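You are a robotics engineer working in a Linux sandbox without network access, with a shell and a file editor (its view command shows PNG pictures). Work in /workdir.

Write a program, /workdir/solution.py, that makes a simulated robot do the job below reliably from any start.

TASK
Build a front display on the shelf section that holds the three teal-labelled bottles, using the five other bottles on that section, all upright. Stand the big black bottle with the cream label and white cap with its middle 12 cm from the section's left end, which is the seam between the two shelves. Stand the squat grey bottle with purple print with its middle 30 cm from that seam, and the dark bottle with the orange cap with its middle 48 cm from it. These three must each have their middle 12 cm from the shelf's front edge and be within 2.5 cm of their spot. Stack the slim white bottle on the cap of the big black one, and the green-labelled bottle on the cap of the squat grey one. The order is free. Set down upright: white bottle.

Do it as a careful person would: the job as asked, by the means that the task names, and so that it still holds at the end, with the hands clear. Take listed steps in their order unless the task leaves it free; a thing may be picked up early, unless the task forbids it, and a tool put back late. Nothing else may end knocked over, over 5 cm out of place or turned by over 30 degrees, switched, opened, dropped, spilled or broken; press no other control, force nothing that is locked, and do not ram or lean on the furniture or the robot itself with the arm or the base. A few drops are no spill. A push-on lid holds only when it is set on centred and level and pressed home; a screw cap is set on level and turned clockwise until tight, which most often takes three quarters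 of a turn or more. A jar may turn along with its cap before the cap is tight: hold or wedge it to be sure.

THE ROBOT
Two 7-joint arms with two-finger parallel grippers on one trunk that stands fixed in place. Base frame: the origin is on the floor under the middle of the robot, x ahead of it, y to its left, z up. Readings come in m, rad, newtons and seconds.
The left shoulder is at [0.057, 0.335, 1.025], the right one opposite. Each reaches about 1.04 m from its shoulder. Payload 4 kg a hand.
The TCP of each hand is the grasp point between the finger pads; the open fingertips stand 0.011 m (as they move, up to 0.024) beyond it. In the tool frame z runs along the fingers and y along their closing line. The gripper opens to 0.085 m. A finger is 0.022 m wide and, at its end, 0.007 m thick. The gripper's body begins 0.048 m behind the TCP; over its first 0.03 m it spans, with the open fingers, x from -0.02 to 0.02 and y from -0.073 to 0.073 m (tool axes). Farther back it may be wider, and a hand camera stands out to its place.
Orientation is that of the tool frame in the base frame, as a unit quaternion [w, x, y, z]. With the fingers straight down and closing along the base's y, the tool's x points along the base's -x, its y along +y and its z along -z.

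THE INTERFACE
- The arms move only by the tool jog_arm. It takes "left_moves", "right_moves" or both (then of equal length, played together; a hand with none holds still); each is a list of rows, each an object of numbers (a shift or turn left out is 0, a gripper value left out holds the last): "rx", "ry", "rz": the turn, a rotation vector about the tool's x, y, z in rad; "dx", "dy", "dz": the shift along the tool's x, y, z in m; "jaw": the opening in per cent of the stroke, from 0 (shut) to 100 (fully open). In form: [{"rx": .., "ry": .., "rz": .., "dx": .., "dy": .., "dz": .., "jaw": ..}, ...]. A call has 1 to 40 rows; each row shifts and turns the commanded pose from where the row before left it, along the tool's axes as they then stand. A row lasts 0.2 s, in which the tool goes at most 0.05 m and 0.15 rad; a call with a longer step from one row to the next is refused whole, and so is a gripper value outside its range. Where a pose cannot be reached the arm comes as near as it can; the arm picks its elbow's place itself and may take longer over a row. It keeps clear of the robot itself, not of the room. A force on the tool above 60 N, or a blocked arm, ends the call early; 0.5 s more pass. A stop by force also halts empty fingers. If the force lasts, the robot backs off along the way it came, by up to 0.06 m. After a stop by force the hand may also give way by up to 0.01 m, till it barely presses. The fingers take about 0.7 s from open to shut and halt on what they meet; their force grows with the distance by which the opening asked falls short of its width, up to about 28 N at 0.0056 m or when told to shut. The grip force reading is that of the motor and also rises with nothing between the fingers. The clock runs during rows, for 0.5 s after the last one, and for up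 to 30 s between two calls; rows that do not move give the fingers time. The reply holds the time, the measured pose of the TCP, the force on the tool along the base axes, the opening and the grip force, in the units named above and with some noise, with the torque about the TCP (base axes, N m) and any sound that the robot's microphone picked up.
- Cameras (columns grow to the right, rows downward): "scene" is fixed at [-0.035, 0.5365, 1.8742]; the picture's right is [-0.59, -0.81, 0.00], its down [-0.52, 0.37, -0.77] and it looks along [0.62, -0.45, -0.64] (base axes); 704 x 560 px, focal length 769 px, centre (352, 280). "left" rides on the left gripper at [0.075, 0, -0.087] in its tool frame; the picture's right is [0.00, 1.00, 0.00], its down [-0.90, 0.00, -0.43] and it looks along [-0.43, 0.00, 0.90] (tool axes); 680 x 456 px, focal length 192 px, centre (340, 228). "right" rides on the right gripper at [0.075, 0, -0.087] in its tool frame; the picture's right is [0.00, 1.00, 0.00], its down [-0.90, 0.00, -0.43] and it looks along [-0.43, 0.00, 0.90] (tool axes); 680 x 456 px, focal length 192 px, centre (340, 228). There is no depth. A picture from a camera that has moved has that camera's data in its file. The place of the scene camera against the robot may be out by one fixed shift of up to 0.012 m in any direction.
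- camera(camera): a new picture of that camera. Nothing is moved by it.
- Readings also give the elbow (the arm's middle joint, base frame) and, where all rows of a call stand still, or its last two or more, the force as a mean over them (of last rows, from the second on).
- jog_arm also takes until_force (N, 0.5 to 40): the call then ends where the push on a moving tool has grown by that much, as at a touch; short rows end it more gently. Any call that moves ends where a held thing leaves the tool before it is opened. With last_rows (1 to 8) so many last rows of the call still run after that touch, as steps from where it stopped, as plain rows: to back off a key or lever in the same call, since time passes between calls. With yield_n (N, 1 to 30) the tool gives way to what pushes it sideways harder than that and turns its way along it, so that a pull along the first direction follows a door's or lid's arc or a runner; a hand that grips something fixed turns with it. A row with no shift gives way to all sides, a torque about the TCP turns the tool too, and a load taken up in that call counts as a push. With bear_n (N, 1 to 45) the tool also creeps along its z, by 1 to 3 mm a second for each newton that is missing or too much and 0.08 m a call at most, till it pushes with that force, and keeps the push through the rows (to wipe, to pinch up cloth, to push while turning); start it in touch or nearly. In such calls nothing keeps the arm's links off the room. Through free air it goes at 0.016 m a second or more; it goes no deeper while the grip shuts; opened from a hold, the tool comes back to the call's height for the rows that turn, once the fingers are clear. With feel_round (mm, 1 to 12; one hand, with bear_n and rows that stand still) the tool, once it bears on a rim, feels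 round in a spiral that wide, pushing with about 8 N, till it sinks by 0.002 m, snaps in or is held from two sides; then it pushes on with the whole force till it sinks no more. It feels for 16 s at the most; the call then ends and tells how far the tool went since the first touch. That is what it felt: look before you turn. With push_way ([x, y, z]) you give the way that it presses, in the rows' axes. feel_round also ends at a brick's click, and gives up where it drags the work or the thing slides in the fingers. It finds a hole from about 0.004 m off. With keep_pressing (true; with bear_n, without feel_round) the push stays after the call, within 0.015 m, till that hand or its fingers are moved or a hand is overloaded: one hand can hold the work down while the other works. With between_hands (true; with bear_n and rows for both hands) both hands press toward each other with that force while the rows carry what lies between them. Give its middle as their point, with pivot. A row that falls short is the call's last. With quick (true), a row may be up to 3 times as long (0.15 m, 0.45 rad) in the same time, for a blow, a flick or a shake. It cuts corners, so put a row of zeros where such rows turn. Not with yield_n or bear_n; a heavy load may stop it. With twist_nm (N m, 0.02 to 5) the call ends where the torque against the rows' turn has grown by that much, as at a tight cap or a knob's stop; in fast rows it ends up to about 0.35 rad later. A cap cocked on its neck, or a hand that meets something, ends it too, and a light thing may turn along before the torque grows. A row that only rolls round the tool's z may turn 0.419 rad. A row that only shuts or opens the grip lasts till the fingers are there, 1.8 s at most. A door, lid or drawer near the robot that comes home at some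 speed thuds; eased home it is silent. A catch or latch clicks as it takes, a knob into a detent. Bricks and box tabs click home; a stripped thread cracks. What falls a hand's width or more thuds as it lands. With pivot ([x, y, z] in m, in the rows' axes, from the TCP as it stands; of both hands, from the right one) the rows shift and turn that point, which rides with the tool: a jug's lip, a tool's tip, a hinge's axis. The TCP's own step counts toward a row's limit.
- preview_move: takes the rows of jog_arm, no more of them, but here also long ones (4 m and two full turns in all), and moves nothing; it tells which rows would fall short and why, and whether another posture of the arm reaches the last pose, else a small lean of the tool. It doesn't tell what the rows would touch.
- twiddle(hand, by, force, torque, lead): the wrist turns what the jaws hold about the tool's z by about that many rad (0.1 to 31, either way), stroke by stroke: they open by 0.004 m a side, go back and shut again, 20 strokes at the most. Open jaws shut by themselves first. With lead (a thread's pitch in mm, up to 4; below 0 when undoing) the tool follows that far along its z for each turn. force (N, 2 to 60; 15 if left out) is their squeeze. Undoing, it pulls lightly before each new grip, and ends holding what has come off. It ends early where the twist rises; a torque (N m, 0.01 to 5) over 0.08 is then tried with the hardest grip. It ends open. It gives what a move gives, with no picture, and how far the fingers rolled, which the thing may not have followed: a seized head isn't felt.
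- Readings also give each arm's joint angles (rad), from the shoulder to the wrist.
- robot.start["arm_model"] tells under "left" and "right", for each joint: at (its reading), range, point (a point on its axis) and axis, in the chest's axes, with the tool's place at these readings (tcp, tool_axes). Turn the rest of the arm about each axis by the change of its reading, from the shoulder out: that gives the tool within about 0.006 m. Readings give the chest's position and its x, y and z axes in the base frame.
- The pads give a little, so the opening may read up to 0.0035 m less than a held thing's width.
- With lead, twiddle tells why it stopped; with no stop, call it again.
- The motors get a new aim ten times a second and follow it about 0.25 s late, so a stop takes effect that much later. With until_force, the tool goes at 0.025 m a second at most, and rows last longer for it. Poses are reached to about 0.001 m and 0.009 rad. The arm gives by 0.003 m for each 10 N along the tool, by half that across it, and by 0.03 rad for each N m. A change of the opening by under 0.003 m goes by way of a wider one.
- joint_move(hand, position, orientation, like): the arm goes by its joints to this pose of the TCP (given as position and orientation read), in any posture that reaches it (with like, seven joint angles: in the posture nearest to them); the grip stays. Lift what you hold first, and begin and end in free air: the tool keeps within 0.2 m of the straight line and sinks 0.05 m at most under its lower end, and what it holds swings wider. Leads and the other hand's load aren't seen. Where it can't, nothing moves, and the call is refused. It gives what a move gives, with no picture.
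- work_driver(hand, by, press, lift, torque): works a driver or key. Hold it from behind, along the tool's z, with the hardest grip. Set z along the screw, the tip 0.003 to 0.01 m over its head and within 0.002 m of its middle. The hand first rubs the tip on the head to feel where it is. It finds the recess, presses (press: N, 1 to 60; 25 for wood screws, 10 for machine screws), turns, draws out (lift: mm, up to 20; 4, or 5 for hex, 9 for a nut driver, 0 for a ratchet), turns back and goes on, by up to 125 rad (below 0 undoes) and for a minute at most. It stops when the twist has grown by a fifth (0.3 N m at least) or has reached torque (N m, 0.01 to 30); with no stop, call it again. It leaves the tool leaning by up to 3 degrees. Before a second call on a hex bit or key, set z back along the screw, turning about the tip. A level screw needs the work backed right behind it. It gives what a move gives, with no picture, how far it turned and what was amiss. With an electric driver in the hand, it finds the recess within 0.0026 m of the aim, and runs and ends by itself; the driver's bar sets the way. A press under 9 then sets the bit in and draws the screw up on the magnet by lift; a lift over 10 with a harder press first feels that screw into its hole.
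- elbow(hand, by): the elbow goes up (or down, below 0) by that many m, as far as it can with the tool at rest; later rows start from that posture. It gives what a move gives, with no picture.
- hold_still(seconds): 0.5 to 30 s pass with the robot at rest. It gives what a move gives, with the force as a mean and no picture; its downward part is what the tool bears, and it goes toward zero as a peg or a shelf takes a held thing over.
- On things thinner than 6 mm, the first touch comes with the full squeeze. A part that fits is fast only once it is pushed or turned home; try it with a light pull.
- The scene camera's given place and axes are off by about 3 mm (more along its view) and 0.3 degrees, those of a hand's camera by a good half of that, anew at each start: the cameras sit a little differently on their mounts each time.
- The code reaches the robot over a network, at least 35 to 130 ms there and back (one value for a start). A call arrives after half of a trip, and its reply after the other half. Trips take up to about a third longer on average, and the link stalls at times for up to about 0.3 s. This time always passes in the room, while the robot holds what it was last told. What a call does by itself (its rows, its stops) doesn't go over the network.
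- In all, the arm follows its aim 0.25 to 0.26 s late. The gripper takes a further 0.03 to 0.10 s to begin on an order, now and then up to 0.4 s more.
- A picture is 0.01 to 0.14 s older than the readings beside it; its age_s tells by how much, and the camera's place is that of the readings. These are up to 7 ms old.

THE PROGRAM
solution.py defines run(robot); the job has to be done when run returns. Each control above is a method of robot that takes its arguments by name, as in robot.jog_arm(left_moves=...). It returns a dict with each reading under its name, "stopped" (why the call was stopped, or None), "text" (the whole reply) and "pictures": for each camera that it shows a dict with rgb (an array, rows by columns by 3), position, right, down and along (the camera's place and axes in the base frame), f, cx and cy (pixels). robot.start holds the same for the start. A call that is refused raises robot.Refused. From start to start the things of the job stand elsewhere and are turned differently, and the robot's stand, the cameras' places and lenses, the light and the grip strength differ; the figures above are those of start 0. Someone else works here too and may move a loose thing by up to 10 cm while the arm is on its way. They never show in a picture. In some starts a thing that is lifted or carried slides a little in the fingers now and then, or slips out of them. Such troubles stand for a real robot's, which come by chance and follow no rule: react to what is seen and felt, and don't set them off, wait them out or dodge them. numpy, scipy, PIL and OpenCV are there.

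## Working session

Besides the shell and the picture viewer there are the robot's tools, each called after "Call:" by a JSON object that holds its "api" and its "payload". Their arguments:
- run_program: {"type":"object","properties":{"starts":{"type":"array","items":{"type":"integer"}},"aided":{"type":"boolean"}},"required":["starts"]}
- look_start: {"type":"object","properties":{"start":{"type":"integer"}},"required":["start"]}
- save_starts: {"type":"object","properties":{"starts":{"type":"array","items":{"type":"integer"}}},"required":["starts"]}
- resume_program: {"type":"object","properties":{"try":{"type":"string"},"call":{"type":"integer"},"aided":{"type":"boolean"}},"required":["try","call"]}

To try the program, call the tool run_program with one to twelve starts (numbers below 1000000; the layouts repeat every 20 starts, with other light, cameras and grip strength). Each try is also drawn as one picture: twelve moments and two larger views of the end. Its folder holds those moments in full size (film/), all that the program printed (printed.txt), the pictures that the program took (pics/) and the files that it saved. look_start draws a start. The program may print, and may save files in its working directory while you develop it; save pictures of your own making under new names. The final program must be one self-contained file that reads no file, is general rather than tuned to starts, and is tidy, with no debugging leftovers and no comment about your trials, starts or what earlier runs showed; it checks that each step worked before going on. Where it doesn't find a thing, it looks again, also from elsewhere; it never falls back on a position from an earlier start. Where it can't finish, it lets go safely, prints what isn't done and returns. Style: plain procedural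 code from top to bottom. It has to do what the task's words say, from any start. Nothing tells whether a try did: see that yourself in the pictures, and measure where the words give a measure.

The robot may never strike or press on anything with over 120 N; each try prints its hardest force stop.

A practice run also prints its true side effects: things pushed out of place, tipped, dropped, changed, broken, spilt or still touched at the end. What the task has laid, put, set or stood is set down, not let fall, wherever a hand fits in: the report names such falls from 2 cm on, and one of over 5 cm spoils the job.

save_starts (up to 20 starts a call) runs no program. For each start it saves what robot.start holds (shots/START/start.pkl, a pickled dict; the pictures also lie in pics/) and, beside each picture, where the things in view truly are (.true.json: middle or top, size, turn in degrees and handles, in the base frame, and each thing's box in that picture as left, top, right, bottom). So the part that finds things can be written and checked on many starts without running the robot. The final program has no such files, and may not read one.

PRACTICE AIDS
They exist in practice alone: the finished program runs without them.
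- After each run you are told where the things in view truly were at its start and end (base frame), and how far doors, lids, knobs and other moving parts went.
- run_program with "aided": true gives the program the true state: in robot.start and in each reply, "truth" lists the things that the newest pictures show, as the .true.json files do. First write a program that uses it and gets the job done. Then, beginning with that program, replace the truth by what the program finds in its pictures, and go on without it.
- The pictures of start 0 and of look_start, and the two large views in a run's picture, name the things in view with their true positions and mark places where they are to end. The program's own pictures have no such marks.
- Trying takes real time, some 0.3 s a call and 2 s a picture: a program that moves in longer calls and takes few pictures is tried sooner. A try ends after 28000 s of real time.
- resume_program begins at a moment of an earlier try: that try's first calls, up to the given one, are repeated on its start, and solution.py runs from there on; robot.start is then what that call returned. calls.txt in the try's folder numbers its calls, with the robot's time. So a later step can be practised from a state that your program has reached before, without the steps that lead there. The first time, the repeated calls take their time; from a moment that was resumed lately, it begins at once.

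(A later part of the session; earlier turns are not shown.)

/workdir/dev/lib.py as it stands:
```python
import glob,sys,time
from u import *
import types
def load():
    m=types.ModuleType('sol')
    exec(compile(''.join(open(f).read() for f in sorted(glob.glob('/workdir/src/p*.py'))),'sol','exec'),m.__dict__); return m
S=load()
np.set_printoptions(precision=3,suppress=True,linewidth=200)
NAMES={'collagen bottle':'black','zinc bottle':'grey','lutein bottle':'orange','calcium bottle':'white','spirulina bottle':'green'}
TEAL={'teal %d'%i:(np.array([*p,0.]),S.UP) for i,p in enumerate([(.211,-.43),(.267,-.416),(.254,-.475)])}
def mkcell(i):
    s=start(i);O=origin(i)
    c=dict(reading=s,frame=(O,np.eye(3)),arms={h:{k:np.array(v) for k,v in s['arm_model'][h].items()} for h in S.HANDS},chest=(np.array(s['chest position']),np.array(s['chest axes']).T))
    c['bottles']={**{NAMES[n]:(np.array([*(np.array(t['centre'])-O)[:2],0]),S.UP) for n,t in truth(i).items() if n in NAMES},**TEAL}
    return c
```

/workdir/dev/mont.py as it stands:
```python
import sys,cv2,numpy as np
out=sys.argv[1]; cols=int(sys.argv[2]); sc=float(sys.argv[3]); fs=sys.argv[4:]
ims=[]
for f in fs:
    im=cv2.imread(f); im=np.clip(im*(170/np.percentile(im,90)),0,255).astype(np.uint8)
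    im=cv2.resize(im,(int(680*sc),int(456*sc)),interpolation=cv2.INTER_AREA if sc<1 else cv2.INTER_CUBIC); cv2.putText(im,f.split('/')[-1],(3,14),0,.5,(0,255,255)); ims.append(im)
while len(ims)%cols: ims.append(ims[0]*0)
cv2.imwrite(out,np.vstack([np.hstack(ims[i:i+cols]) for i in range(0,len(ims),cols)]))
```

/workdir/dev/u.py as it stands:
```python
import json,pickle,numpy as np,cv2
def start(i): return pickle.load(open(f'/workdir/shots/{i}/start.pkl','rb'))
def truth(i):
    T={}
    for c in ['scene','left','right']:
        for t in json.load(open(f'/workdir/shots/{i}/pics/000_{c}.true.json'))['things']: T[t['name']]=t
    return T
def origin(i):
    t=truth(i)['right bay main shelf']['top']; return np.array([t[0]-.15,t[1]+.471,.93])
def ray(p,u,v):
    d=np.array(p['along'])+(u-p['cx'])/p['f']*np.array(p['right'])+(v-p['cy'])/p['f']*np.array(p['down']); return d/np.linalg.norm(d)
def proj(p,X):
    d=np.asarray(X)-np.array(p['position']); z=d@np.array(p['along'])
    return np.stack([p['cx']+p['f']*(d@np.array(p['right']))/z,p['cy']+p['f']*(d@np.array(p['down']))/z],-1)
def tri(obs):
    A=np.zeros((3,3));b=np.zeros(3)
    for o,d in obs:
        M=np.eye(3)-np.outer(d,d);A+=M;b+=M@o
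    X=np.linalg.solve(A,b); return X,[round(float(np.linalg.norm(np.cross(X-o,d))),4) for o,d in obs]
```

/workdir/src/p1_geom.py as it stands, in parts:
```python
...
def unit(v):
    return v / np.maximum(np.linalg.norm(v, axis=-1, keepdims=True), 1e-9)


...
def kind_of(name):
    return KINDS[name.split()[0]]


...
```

```bash
cd /workdir && cat > dev/ev.py <<'E'
import sys,re,glob
for d in sys.argv[1:]:
    print('==',d); last=None; seq=[]
    for l in open(d+'/dev.txt'):
        l=l.rstrip()
        m=re.search(r'rel \[\s*(-?\d+)\s+(-?\d+)\s+(-?\d+)\] tilt (\d+)',l)
        if 'NEXT_MOVE' in l:
            last=None; mm=re.search(r"\['(\w+)', \[\[(.*?)\]",l); seq.append(mm.group(1)+('' if '0.12, -0.' in mm.group(2) or not mm.group(2).endswith(' 0.0') else '('+mm.group(2)+')') if mm else 'None')
        if m:
            z=int(m.group(3))
            if (last is not None and abs(z-last)>2) or int(m.group(4))>2: print(l[:48],seq[-1],'SLIDE',last,m.group(0))
            last=z
        if any(k in l for k in ('TRUE MOVE','REFUSED','CRASH','SWING_TO False','GO_READY False','TAKE_UP None','HELD_PLACE None','PLAN_TRANSFER None','Error','NOTE')): print(l[:150])
        elif '!!' in l and ('as was asked' not in l or 'heard' in l): print(l[:48],l[l.index('!!'):][:170])
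    print(' '.join(seq))
E
python3 dev/ev.py runs/006*
```

```text
== runs/006_start1
  46.5 REFUSED joint_move it found no way there; nothing moved
  49.0 REFUSED joint_move it found no way there; nothing moved
  51.7 REFUSED joint_move it found no way there; nothing moved
  55.5 REFUSED joint_move it found no way there; nothing moved
  55.5 SWING_TO False cpu 0.3
orange green(0.2, -0.57, 0.0) black white grey green None
== runs/006_start3
 197.8 SWING_TO False cpu 0.2
 200.1 SWING_TO False cpu 0.1
 202.3 SWING_TO False cpu 0.1
 202.3 GO_READY False cpu 0.4
 202.3 SWING_TO False cpu 0.1
 202.3 TAKE_UP None cpu 0.1
 205.9 SWING_TO False cpu 0.1
 208.1 SWING_TO False cpu 0.1
 290.0    jog_a r [ 0.256 -0.639  0.063] w 53.6  grey SLIDE -46 rel [  6   0 -60] tilt 0
orange black green(0.2, -0.03, 0.0) white white grey green None
== runs/006_start4
 253.9    jog_a r [ 0.132 -0.619  0.073] w 53.7  grey SLIDE -46 rel [  4   2 -72] tilt 1
green(0.2, -0.57, 0.0) orange black white grey green None
== runs/006_start5
green(0.2, -0.57, 0.0) orange black white grey green None
== runs/006_start6
 217.1    jog_a l [ 0.116 -0.12   0.176] w 44.4  white SLIDE -48 rel [  5  -2 -53] tilt 2
green(0.2, -0.57, 0.0) orange black white grey green None
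== runs/006_start7
 312.7    jog_a r [ 0.194 -0.75   0.064] w 51.7  green SLIDE -46 rel [  5   0 -64] tilt 0
orange black green(0.2, -0.75, 0.0) white grey green None
== runs/006_start8
  46.0 REFUSED joint_move it found no way there; nothing moved
  46.0 SWING_TO False cpu 0.3
green(0.2, -0.57, 0.0) orange black white grey green None
== runs/006_start9
 133.7    jog_a l [ 0.183 -0.077  0.082] w 61.5  black SLIDE -58 rel [  9   0 -82] tilt 0
 318.6    jog_a l [ 0.083 -0.215  0.143] w 51.3  green SLIDE -46 rel [  4  -2 -50] tilt 0
orange black green(0.2, -0.03, 0.0) white grey green None
```

```bash
cd /workdir && python3 - <<'E'
import pickle,glob,numpy as np,collections
for d in sorted(glob.glob('runs/00[56]*')):
    L=pickle.load(open(d+'/log.pkl','rb')); seen=collections.defaultdict(list)
    for l in L:
        for t in l['truth'] or []:
            if any(k in t['name'] for k in('card','fish','iron')):
                p=(np.array(t['centre'])-l['O'])[:2]
                if p[1]<.35 and all(np.linalg.norm(p-q)>.004 for q in seen[t['name']]): seen[t['name']].append(p.round(3))
    print(d,{k:len(v) for k,v in seen.items()})
print({k:[list(x) for x in v] for k,v in seen.items()})
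E
awk '$1>=186 && $1<=216' runs/006_start3/dev.txt | grep -v camera | cut -c1-200; awk '$1>=36 && $1<=60' runs/006_start1/dev.txt | cut -c1-120
```

```text
runs/005_start0 {'price card': 5, 'iron bottle': 5, 'fish oil bottle': 3}
runs/005_start2 {'price card': 5, 'iron bottle': 5, 'fish oil bottle': 3}
runs/005_start9 {'price card': 7, 'iron bottle': 5, 'fish oil bottle': 4}
runs/006_start1 {'price card': 5, 'iron bottle': 5, 'fish oil bottle': 3}
runs/006_start3 {'price card': 5, 'fish oil bottle': 3, 'iron bottle': 5}
runs/006_start4 {'price card': 5, 'iron bottle': 5, 'fish oil bottle': 3}
runs/006_start5 {'price card': 5, 'iron bottle': 5, 'fish oil bottle': 3}
runs/006_start6 {'price card': 5, 'iron bottle': 5, 'fish oil bottle': 3}
runs/006_start7 {'price card': 5, 'iron bottle': 5, 'fish oil bottle': 3}
runs/006_start8 {'price card': 5, 'fish oil bottle': 3, 'iron bottle': 5}
runs/006_start9 {'price card': 5, 'iron bottle': 5, 'fish oil bottle': 3}
{'price card': [[np.float64(0.042), np.float64(-0.455)], [np.float64(0.037), np.float64(0.192)], [np.float64(0.025), np.float64(-0.062)], [np.float64(0.035), np.float64(-0.66)], [np.float64(0.033), np.float64(-0.27)]], 'iron bottle': [[np.float64(0.163), np.float64(0.228)], [np.float64(0.215), np.float64(0.168)], [np.float64(0.268), np.float64(0.162)], [np.float64(0.215), np.float64(0.221)], [np.float64(0.268), np.float64(0.215)]], 'fish oil bottle': [[np.float64(0.211), np.float64(-0.43)], [np.float64(0.267), np.float64(-0.416)], [np.float64(0.254), np.float64(-0.475)]]}
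 187.2    jog_a l [ 0.195 -0.028  0.064] w 51.5 q [-1.3  1.1 -1.4  1.9  0.6  0.1  0.6] rel [  5  -2 -46] tilt 0 
 187.2 HELD_PLACE [[-0.04, -0.001, 0.024], [0.906, 0.005, -0.423]] cpu 0.0
 187.2 CARRY [[[-0.04, -0.001, 0.024], [0.906, 0.005, -0.423]], True] cpu 1.0
 188.9    jog_a l [ 0.195 -0.028  0.056] w 51.5 q [-1.3  1.1 -1.3  1.9  0.6  0.1  0.6] rel [  4  -2 -46] tilt 0 
 188.9 HELD_PLACE [[-0.04, -0.0, 0.024], [0.906, 0.005, -0.423]] cpu 0.0
 191.1    jog_a l [ 0.196 -0.028  0.047] w 51.5 q [-1.3  1.1 -1.3  1.9  0.6  0.1  0.6] rel [  4  -2 -47] tilt 0 !! ['stopped in row 7 (left hand): the force on the tool changed by as much as was asked
 191.1 FOLLOW False cpu 0.0
 191.1 SET_DOWN None cpu 0.0
 192.2    jog_a l [ 0.196 -0.028  0.047] w 70.2 q [-1.3  1.1 -1.3  1.9  0.6  0.1  0.6]  
 192.2 LOOK True cpu 0.0
 192.2    SEEN green [[0.2, -0.03, -0.0], [0.0, 0.0, 1.0]]
 194.9    jog_a l [0.141 0.005 0.076] w 70.2 q [-1.5  1.1 -1.5  1.9  0.6  0.2  0.7]  
 194.9 TRANSFER None cpu 1.2
 197.8    jog_a l [0.    0.075 0.19 ] w 70.2 q [-1.9  1.2 -1.9  1.9  0.4  0.7  0.7]  
 197.8 SWING_TO False cpu 0.2
 200.1    jog_a l [-0.     0.125  0.251] w 70.2 q [-1.9  1.2 -2.   1.6  0.4  1.   0.8]  
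 200.1 SWING_TO False cpu 0.1
 202.3    jog_a l [0.001 0.174 0.31 ] w 70.2 q [-1.8  1.1 -2.   1.3  0.3  1.2  0.8]  
 202.3 SWING_TO False cpu 0.1
 202.3 GO_READY False cpu 0.4
 202.3 NEXT_MOVE ['white', [[0.12, -0.12, 0.117], [0.0, 0.0, 1.0]]] cpu 0.6
 202.3 PLAN_TRANSFER {'hand': 'left', 'posture': [0.771, -0.041, -0.225, 2.32, -1.607, -0.958, 0.968], 'grasp': [[0.253, -0.249, 0.049], ('z', [0.9, 0.09, -0.42])], 'release': [[0.116, -0.121, 0.166],
 202.3 SWING_TO False cpu 0.1
 202.3 TAKE_UP None cpu 0.1
 202.3 TRANSFER None cpu 0.1
 205.9    jog_a l [-0.001  0.225  0.37 ] w 70.2 q [-1.7  1.  -2.   1.   0.3  1.4  0.8]  
 205.9 SWING_TO False cpu 0.1
 208.1    jog_a l [-0.011  0.235  0.412] w 69.0 q [-1.6  1.  -1.9  0.7  0.3  1.6  0.8]  
 208.1 FOLLOW False cpu 0.0
 208.1 SWING_TO False cpu 0.1
 212.5    jog_a l [-0.03   0.192  0.488] w 70.1 q [-1.7  0.9 -2.   0.7  0.3  1.6  0.8]  
 212.5 FOLLOW False cpu 0.0
 215.1    joint l [0.072 0.149 0.578] w 70.1 q [-1.5  0.3 -1.4  0.7  0.3  1.3  0.6]  
  38.7    joint l [-0.185 -0.018  0.279] w 85.4 q [-0.2 -0.9  0.   2.4 -0.   0.5  0. ]  
  40.8    joint r [-0.073 -0.707  0.26 ] w 85.3 q [-0.1 -0.5 -0.1  2.4 -0.3  0.1  0.2]  
  42.8    joint r [ 0.   -0.68  0.19] w 85.3 q [ 0.  -0.2 -0.2  2.4 -0.7 -0.3  0.5]  
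  43.9    jog_a r [ 0.   -0.68  0.19] w 85.3 q [ 0.  -0.2 -0.2  2.4 -0.7 -0.3  0.5]  
  43.9    camera right #5
  46.5    joint r [-0.019 -0.569  0.285] w 85.3 q [-0.5 -0.4 -0.8  2.3 -0.4 -0.1 -0. ]  
  46.5 REFUSED joint_move it found no way there; nothing moved
  49.0    joint r [-0.092 -0.481  0.18 ] w 85.3 q [-0.5 -0.4 -1.1  2.1  0.   0.4  0.1]  
  49.0 REFUSED joint_move it found no way there; nothing moved
  51.7    joint r [-0.076 -0.427  0.204] w 85.3 q [-0.4 -0.2 -1.   2.1 -0.6  0.2 -0.5]  
  51.7 REFUSED joint_move it found no way there; nothing moved
  55.5    joint r [-0.133 -0.422  0.384] w 85.3 q [-0.2 -0.5 -0.8  2.4  0.  -0.8 -0. ]  
  55.5 REFUSED joint_move it found no way there; nothing moved
  55.5 SWING_TO False cpu 0.3
  58.6    joint r [-0.104 -0.468  0.392] w 85.3 q [ 0.3 -0.2 -0.6  2.4 -0.7 -1.   0.3]  
```

```bash
cd /workdir && cat > dev/data.py <<'E'
import pickle,glob,os,re
from lib import *
def views(d):
    """logged pictures of a run with the truth"""
    L=pickle.load(open(d+'/log.pkl','rb')); fs=sorted(f for f in glob.glob(d+'/pics/*.png') if not os.path.basename(f).startswith('000'))
    st=int(re.search(r'start(\d+)',d).group(1)); O=origin(st%20); out=[]
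    C=[l for l in L if l['call']=='camera']
    for k,(l,f) in enumerate(zip(C,fs)):
        h=l['hand']; r=l['read']
        held=l['name'] if r[h+'_grasp_force']>5 and r[h+'_gripper_width']>.02 else None
        out.append(dict(file=f,k=k,hand=h,pic=l['pic'][h],read=r,true={**l['true'],**TEAL},held=held,O=O,start=st,belief=l['belief'],frame=l['frame'],name=l['name']))
    return out
def rgb(v): return cv2.imread(v['file'])[...,::-1].copy()
def cell_of(v): return dict(reading=v['read'],frame=(v['O'],np.eye(3)),bottles=dict(v['true']))
E
cd dev; python3 - <<'E'
from data import *
V=views('../runs/006_start4'); print(len(V),len(glob.glob('../runs/006_start4/pics/*.png')),V[5]['file'],V[5]['pic'])
W=views('../runs/006_start7')
os.system('python3 mont.py /tmp/m.png 2 1 '+' '.join(v['file'] for v in [V[0],W[1],V[2],W[3],V[9],W[10]]))
E
```

```text
78 81 ../runs/006_start4/pics/032_right.png {'position': array([ 0.509, -0.129,  1.224]), 'right': array([ 0.003, -1.   , -0.002]), 'down': array([-0.748, -0.001, -0.664]), 'along': array([ 0.664,  0.004, -0.748]), 'f': 192.4, 'cx': 340.0, 'cy': 228.0, 'age_s': 0.039}
```

View /tmp/m.png

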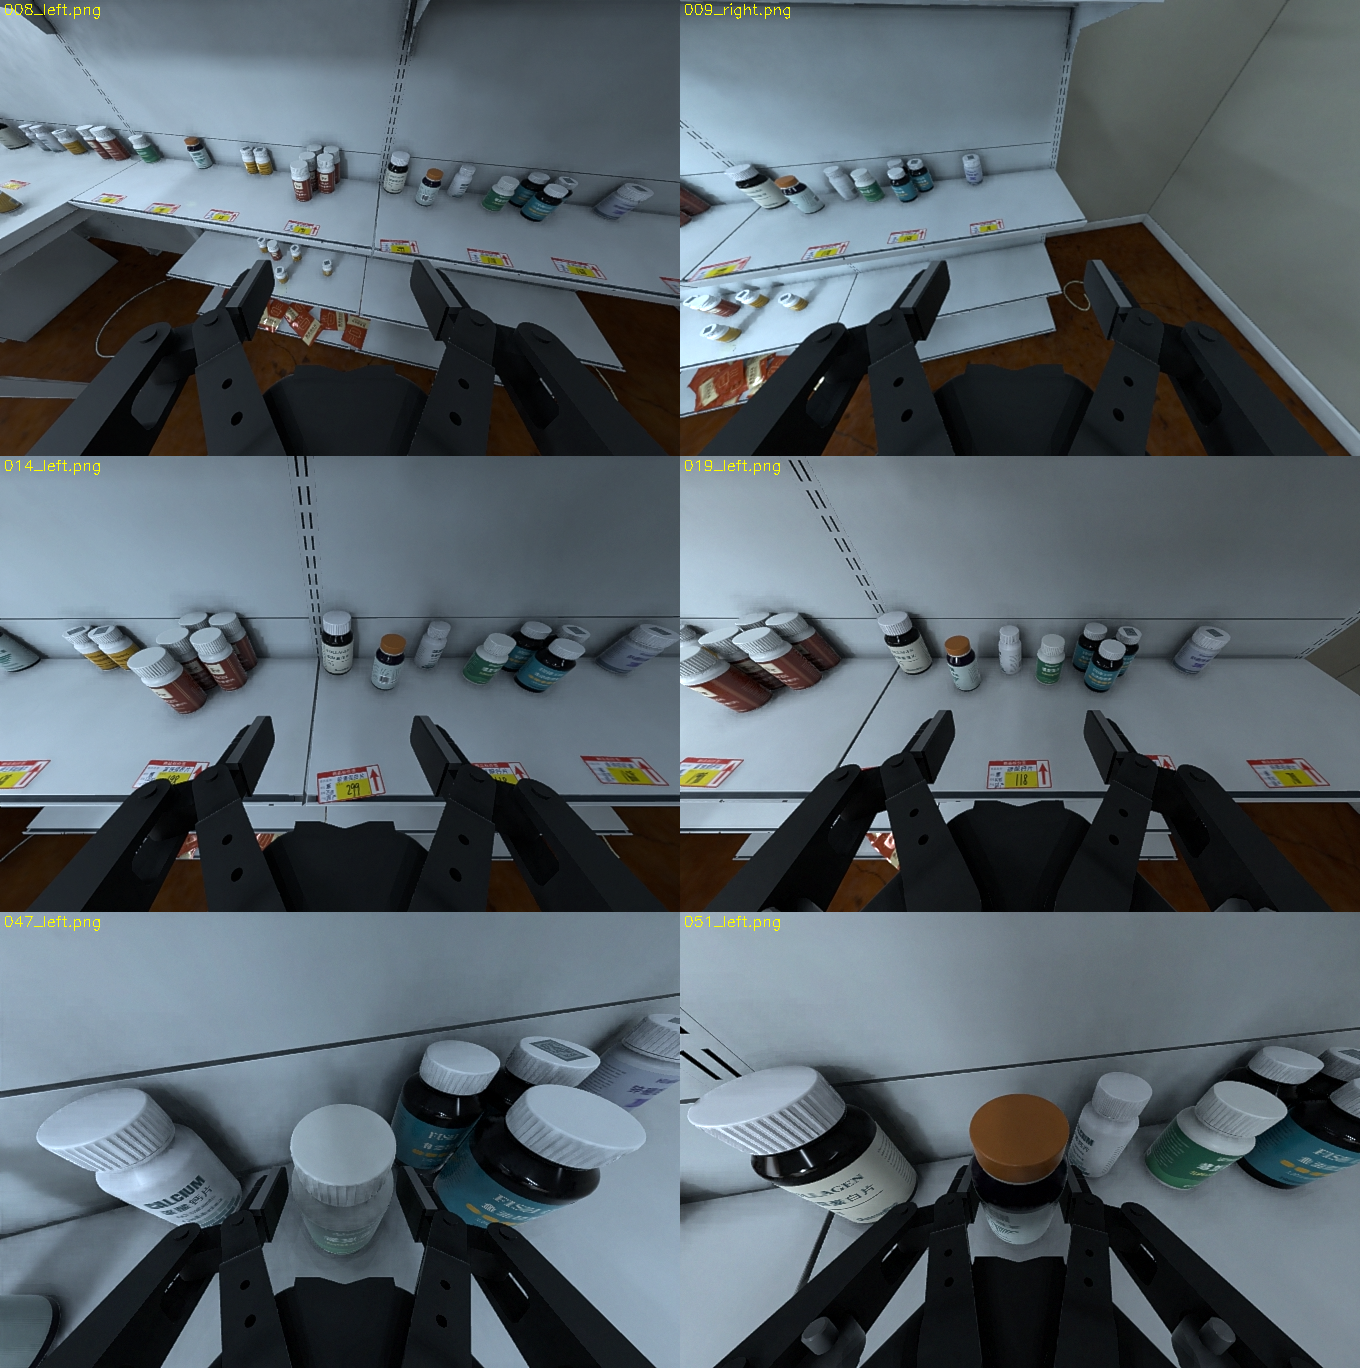

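```bash
cd /workdir/dev && cat > c1.py <<'E'
from data import *
import collections
acc=collections.defaultdict(list); strips=collections.defaultdict(list)
for d in sorted(glob.glob('../runs/006*')):
    for v in views(d)[2:40:3]:
        im=rgb(v).astype(np.float32); g=im.mean(2); white=np.median(im[g>np.percentile(g,60)],0); im=im/white
        cam=v['pic']['position']-v['O']
        for n,(f,ax) in v['true'].items():
            if n in('teal 1','teal 2') or n==v['held']: continue
            k=S.kind_of(n); e1=cam-f; e1[2]=0; dd=np.linalg.norm(e1); e1/=dd; e2=np.cross(S.UP,e1)
            if not .12<dd<.36: continue
            if any(m!=n and 0<(p[0]-f)@e1 and abs((p[0]-f)@e2)<.05 and (p[0]-f)@e1<.17 for m,p in v['true'].items()): continue
            a=np.linspace(-1,1,40)[None,:,None]; z=np.arange(-5,125)[::-1,None,None]/1000
            P=f+k['radius']*(np.cos(a)*e1+np.sin(a)*e2)+z*S.UP
            uv=proj(v['pic'],P+v['O']).astype(np.float32)-.5
            if uv[...,0].min()<0 or uv[...,0].max()>679 or uv[...,1].max()>258 or uv.min()<0: continue
            s=cv2.remap(im,uv[...,0],uv[...,1],1); strips[n].append(s)
rows=[]
for n,L in strips.items():
    M=np.median(np.array(L),axis=(0,2))[::-1]
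    print(n,len(L),' '.join('%d:%s'%(z,'/'.join('%.0f'%(100*x) for x in M[z+5])) for z in range(3,90,7)))
    idx=np.linspace(0,len(L)-1,15).astype(int)
    rows.append(np.hstack([np.median(L,0)]+[L[i] for i in idx]))
cv2.imwrite('/tmp/m.png',cv2.resize(np.clip(np.vstack(rows)[...,::-1]*200,0,255).astype(np.uint8),None,fx=1.6,fy=1.3))
E
python3 c1.py
```

```text
black 16 3:36/38/37 10:69/67/63 17:81/79/73 24:89/87/81 31:91/89/82 38:92/89/83 45:82/81/77 52:96/94/87 59:84/84/78 66:98/96/89 73:81/77/72 80:7/9/10 87:8/9/10
orange 8 3:46/50/50 10:65/69/68 17:72/77/75 24:77/81/80 31:73/78/76 38:77/82/81 45:74/80/79 52:77/82/80 59:75/80/78 66:69/71/69 73:9/10/15 80:7/7/13 87:18/18/20
grey 19 3:51/52/54 10:36/41/46 17:59/61/67 24:61/62/69 31:62/64/70 38:65/66/74 45:63/65/73 52:69/70/77 59:80/81/86 66:79/80/83 73:97/96/98 80:101/100/102 87:101/100/102
green 28 3:51/56/53 10:30/47/38 17:26/46/36 24:23/41/32 31:34/52/40 38:36/53/44 45:34/54/46 52:30/51/43 59:65/72/68 66:105/105/103 73:95/94/93 80:90/90/89 87:92/92/90
teal 0 19 3:29/33/35 10:16/29/32 17:25/45/50 24:32/51/55 31:53/58/55 38:47/63/65 45:30/56/61 52:34/61/66 59:26/47/51 66:8/12/14 73:8/10/11 80:7/9/11 87:52/54/55
white 21 3:48/49/50 10:56/58/58 17:67/68/69 24:73/73/74 31:77/77/78 38:80/80/80 45:82/82/82 52:81/81/81 59:91/89/90 66:95/94/95 73:86/85/86 80:81/79/80 87:89/88/88
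```

View /tmp/m.png

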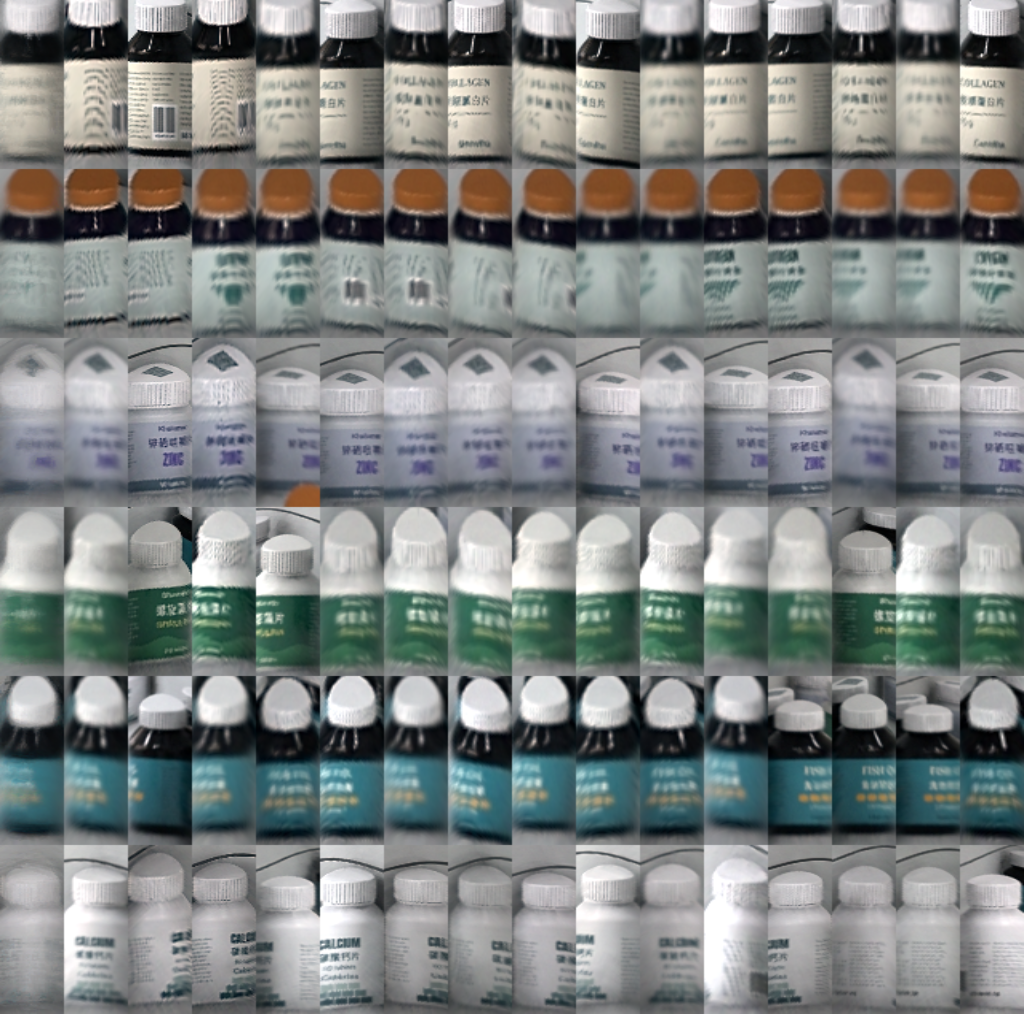

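```bash
cd /workdir/dev && cat > c2.py <<'E'
from data import *
import collections
acc=collections.defaultdict(list)
def field(im):
    g=cv2.GaussianBlur(np.sqrt(im),(0,0),.8)
    gx=cv2.Sobel(g,-1,1,0)/8;gy=cv2.Sobel(g,-1,0,1)/8
    xx,yy,xy=(gx*gx).mean(2),(gy*gy).mean(2),(gx*gy).mean(2); e=xx+yy
    return np.dstack([xx-yy,2*xy])/(.5*e+.5*cv2.dilate(e,np.ones((3,3)))+.012**2)[...,None]
R=np.arange(12,36,.5)[None,:,None,None]/1000; Z=np.arange(-8,126,1)[::-1,None,None,None]/1000
def ev(F,v,P,T):
    a=proj(v['pic'],P+v['O']);t=S.unit(proj(v['pic'],P+v['O']+1e-4*T)-a);a=(a-.5).astype(np.float32)
    s=cv2.remap(F,a[...,0].reshape(len(a),-1),a[...,1].reshape(len(a),-1),1).reshape(a.shape)
    return (s[...,0]*(t[...,1]**2-t[...,0]**2)-2*s[...,1]*t[...,0]*t[...,1]).mean(-1)
for d in sorted(glob.glob('../runs/006*')):
    for v in views(d)[2:50]:
        F=None; cam=v['pic']['position']-v['O']
        for n,(f,ax) in v['true'].items():
            if n in('teal 1','teal 2') or n==v['held']: continue
            e1=cam-f; e1[2]=0; dd=np.linalg.norm(e1); e1/=dd; e2=np.cross(S.UP,e1)
            if not .08<dd<.22: continue
            if any(m!=n and -.01<(p[0]-f)@e1 and abs((p[0]-f)@e2)<.05 and (p[0]-f)@e1<.17 for m,p in v['true'].items()): continue
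            uv=proj(v['pic'],np.array([f,f+.1*S.UP])+v['O'])
            if uv[:,0].min()<80 or uv[:,0].max()>600 or uv[:,1].max()>280 or uv.min()<20: continue
            if F is None:
                im=rgb(v).astype(np.float32); g=im.mean(2); F=field(im/np.median(im[g>np.percentile(g,60)],0))
            a=np.linspace(-1,1,13)[:,None]; o=[]
            for s in (1,-1): o.append(ev(F,v,f+R*(s*np.cos(a)*e1+np.sin(a)*e2)+Z*S.UP,-s*np.sin(a)*e1+np.cos(a)*e2))
            a=np.array([[-1],[1]])*np.arccos(.025/dd); o.append(ev(F,v,f+R*(np.cos(a)*e1+np.sin(a)*e2)+Z*S.UP,S.UP))
            acc[n].append(np.hstack(o))
from scipy.ndimage import maximum_filter
ims=[]
for n,L in acc.items():
    M=np.mean(L,0); ims.append(M); print(n,len(L))
    for k,nm in enumerate(['front','back']):
        A=M[:,48*k:48*k+48]; pk=np.argwhere((A==maximum_filter(A,(5,13)))&(A>.3)); print('  ',nm,['r%.1f z%d %.2f'%(12+j/2,125-i,A[i,j]) for i,j in pk if 0<j<47])
    A=M[:,96:]; print('   side',' '.join('%d:%.1f(%.1f)'%(125-i,12+A[i].argmax()/2,A[i].max()) for i in list(range(6,70,4))+[85,105,120]))
    A=M[:,round((S.kind_of(n)['radius']*1000-12)*2)]; print('   at R',[(125-i,round(float(A[i]),2)) for i in range(1,len(A)-1) if A[i-1]<A[i]>A[i+1] and A[i]>.25])
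E
python3 c2.py
```

```text
orange 36
   front ['r17.5 z98 0.30', 'r20.5 z87 0.46', 'r19.0 z84 0.46', 'r14.0 z80 0.47', 'r24.0 z66 0.55', 'r24.5 z2 0.55']
   back ['r19.5 z100 0.53']
   side 119:25.0(0.0) 115:20.5(0.1) 111:35.5(0.1) 107:18.5(0.2) 103:19.5(0.5) 99:20.0(0.6) 95:20.0(0.5) 91:20.0(0.5) 87:19.0(0.5) 83:17.5(0.3) 79:23.5(0.3) 75:24.0(0.5) 71:24.0(0.6) 67:24.0(0.6) 63:23.5(0.5) 59:23.5(0.4) 40:26.0(0.5) 20:26.0(0.5) 5:25.5(0.5)
   at R [(92, 0.26), (68, 0.53), (9, 0.47), (4, 0.54), (-4, 0.5)]
green 32
   front ['r25.0 z57 0.53', 'r12.5 z7 0.32', 'r26.0 z3 0.46', 'r30.0 z0 0.46', 'r28.5 z-3 0.46', 'r23.0 z-4 0.43']
   back ['r14.0 z96 0.35', 'r23.0 z89 0.41']
   side 119:33.5(0.1) 115:33.0(0.1) 111:32.5(0.1) 107:32.0(0.1) 103:31.0(0.1) 99:32.5(0.1) 95:20.0(0.2) 91:20.5(0.4) 87:21.0(0.4) 83:21.0(0.4) 79:21.0(0.4) 75:21.0(0.3) 71:19.5(0.3) 67:25.0(0.3) 63:25.5(0.3) 59:26.0(0.4) 40:25.5(0.3) 20:24.5(0.4) 5:24.5(0.5)
   at R [(58, 0.52), (17, 0.29), (7, 0.38), (3, 0.46), (-2, 0.36)]
teal 0 17
   front ['r18.0 z93 0.31', 'r20.5 z80 0.42', 'r27.0 z61 0.51', 'r23.5 z-1 0.51', 'r33.0 z-3 0.30']
   back ['r16.0 z96 0.35']
   side 119:19.0(0.2) 115:19.5(0.2) 111:19.5(0.2) 107:27.5(0.2) 103:27.5(0.2) 99:32.0(0.1) 95:20.0(0.3) 91:20.5(0.5) 87:20.5(0.5) 83:20.5(0.5) 79:20.0(0.3) 75:19.5(0.2) 71:19.0(0.1) 67:26.5(0.4) 63:26.5(0.5) 59:26.5(0.5) 40:27.5(0.3) 20:22.5(0.3) 5:28.0(0.3)
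   at R [(61, 0.5), (11, 0.4), (4, 0.47)]
white 46
   front ['r23.5 z12 0.31', 'r23.5 z3 0.38', 'r27.0 z-1 0.42', 'r20.5 z-4 0.40']
   back ['r17.5 z94 0.36']
   side 119:35.5(-0.1) 115:35.5(-0.1) 111:35.0(-0.0) 107:35.5(-0.0) 103:18.5(-0.1) 99:17.0(0.1) 95:17.5(0.3) 91:18.0(0.5) 87:18.5(0.5) 83:18.5(0.5) 79:18.5(0.5) 75:18.5(0.4) 71:21.5(0.2) 67:22.0(0.3) 63:22.5(0.5) 59:22.5(0.5) 40:23.0(0.5) 20:23.0(0.5) 5:23.0(0.4)
   at R [(11, 0.3), (7, 0.3), (-1, 0.39)]
grey 3
   front ['r23.5 z116 0.32', 'r13.5 z115 0.38', 'r13.0 z103 0.35', 'r23.5 z87 0.46', 'r22.0 z67 0.49', 'r16.5 z61 0.43', 'r25.0 z58 0.46', 'r12.5 z46 0.49', 'r23.5 z44 0.30', 'r25.5 z14 0.56', 'r28.5 z8 0.49', 'r27.0 z2 0.49', 'r13.0 z-3 0.44', 'r23.5 z-3 0.49']
   back ['r13.0 z107 0.56', 'r25.5 z103 0.47', 'r29.0 z102 0.47', 'r27.0 z88 0.65']
   side 119:21.5(0.0) 115:19.5(-0.1) 111:34.5(-0.1) 107:30.0(-0.1) 103:29.0(-0.0) 99:30.5(0.0) 95:25.5(0.0) 91:24.0(0.2) 87:24.5(0.5) 83:24.5(0.5) 79:25.0(0.5) 75:24.5(0.6) 71:24.0(0.5) 67:12.0(0.6) 63:12.0(0.6) 59:29.0(0.4) 40:25.5(0.5) 20:26.5(0.4) 5:31.0(0.3)
   at R [(117, 0.26), (89, 0.38), (71, 0.33), (67, 0.37), (60, 0.43), (52, 0.27), (47, 0.27), (16, 0.54), (6, 0.48), (2, 0.49)]
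black 44
   front ['r23.0 z116 0.31', 'r25.0 z95 0.51', 'r29.5 z73 0.61', 'r32.0 z18 0.39', 'r30.5 z5 0.53']
   back ['r25.0 z115 0.44']
   side 119:24.0(0.3) 115:24.5(0.4) 111:25.0(0.5) 107:25.0(0.5) 103:25.0(0.5) 99:24.5(0.4) 95:24.5(0.4) 91:15.0(0.3) 87:29.0(0.4) 83:29.5(0.5) 79:30.0(0.6) 75:30.0(0.6) 71:29.5(0.6) 67:29.0(0.5) 63:28.5(0.4) 59:30.5(0.4) 40:31.5(0.5) 20:31.0(0.5) 5:31.0(0.6)
   at R [(75, 0.58), (16, 0.38), (6, 0.53), (-1, 0.42)]
```

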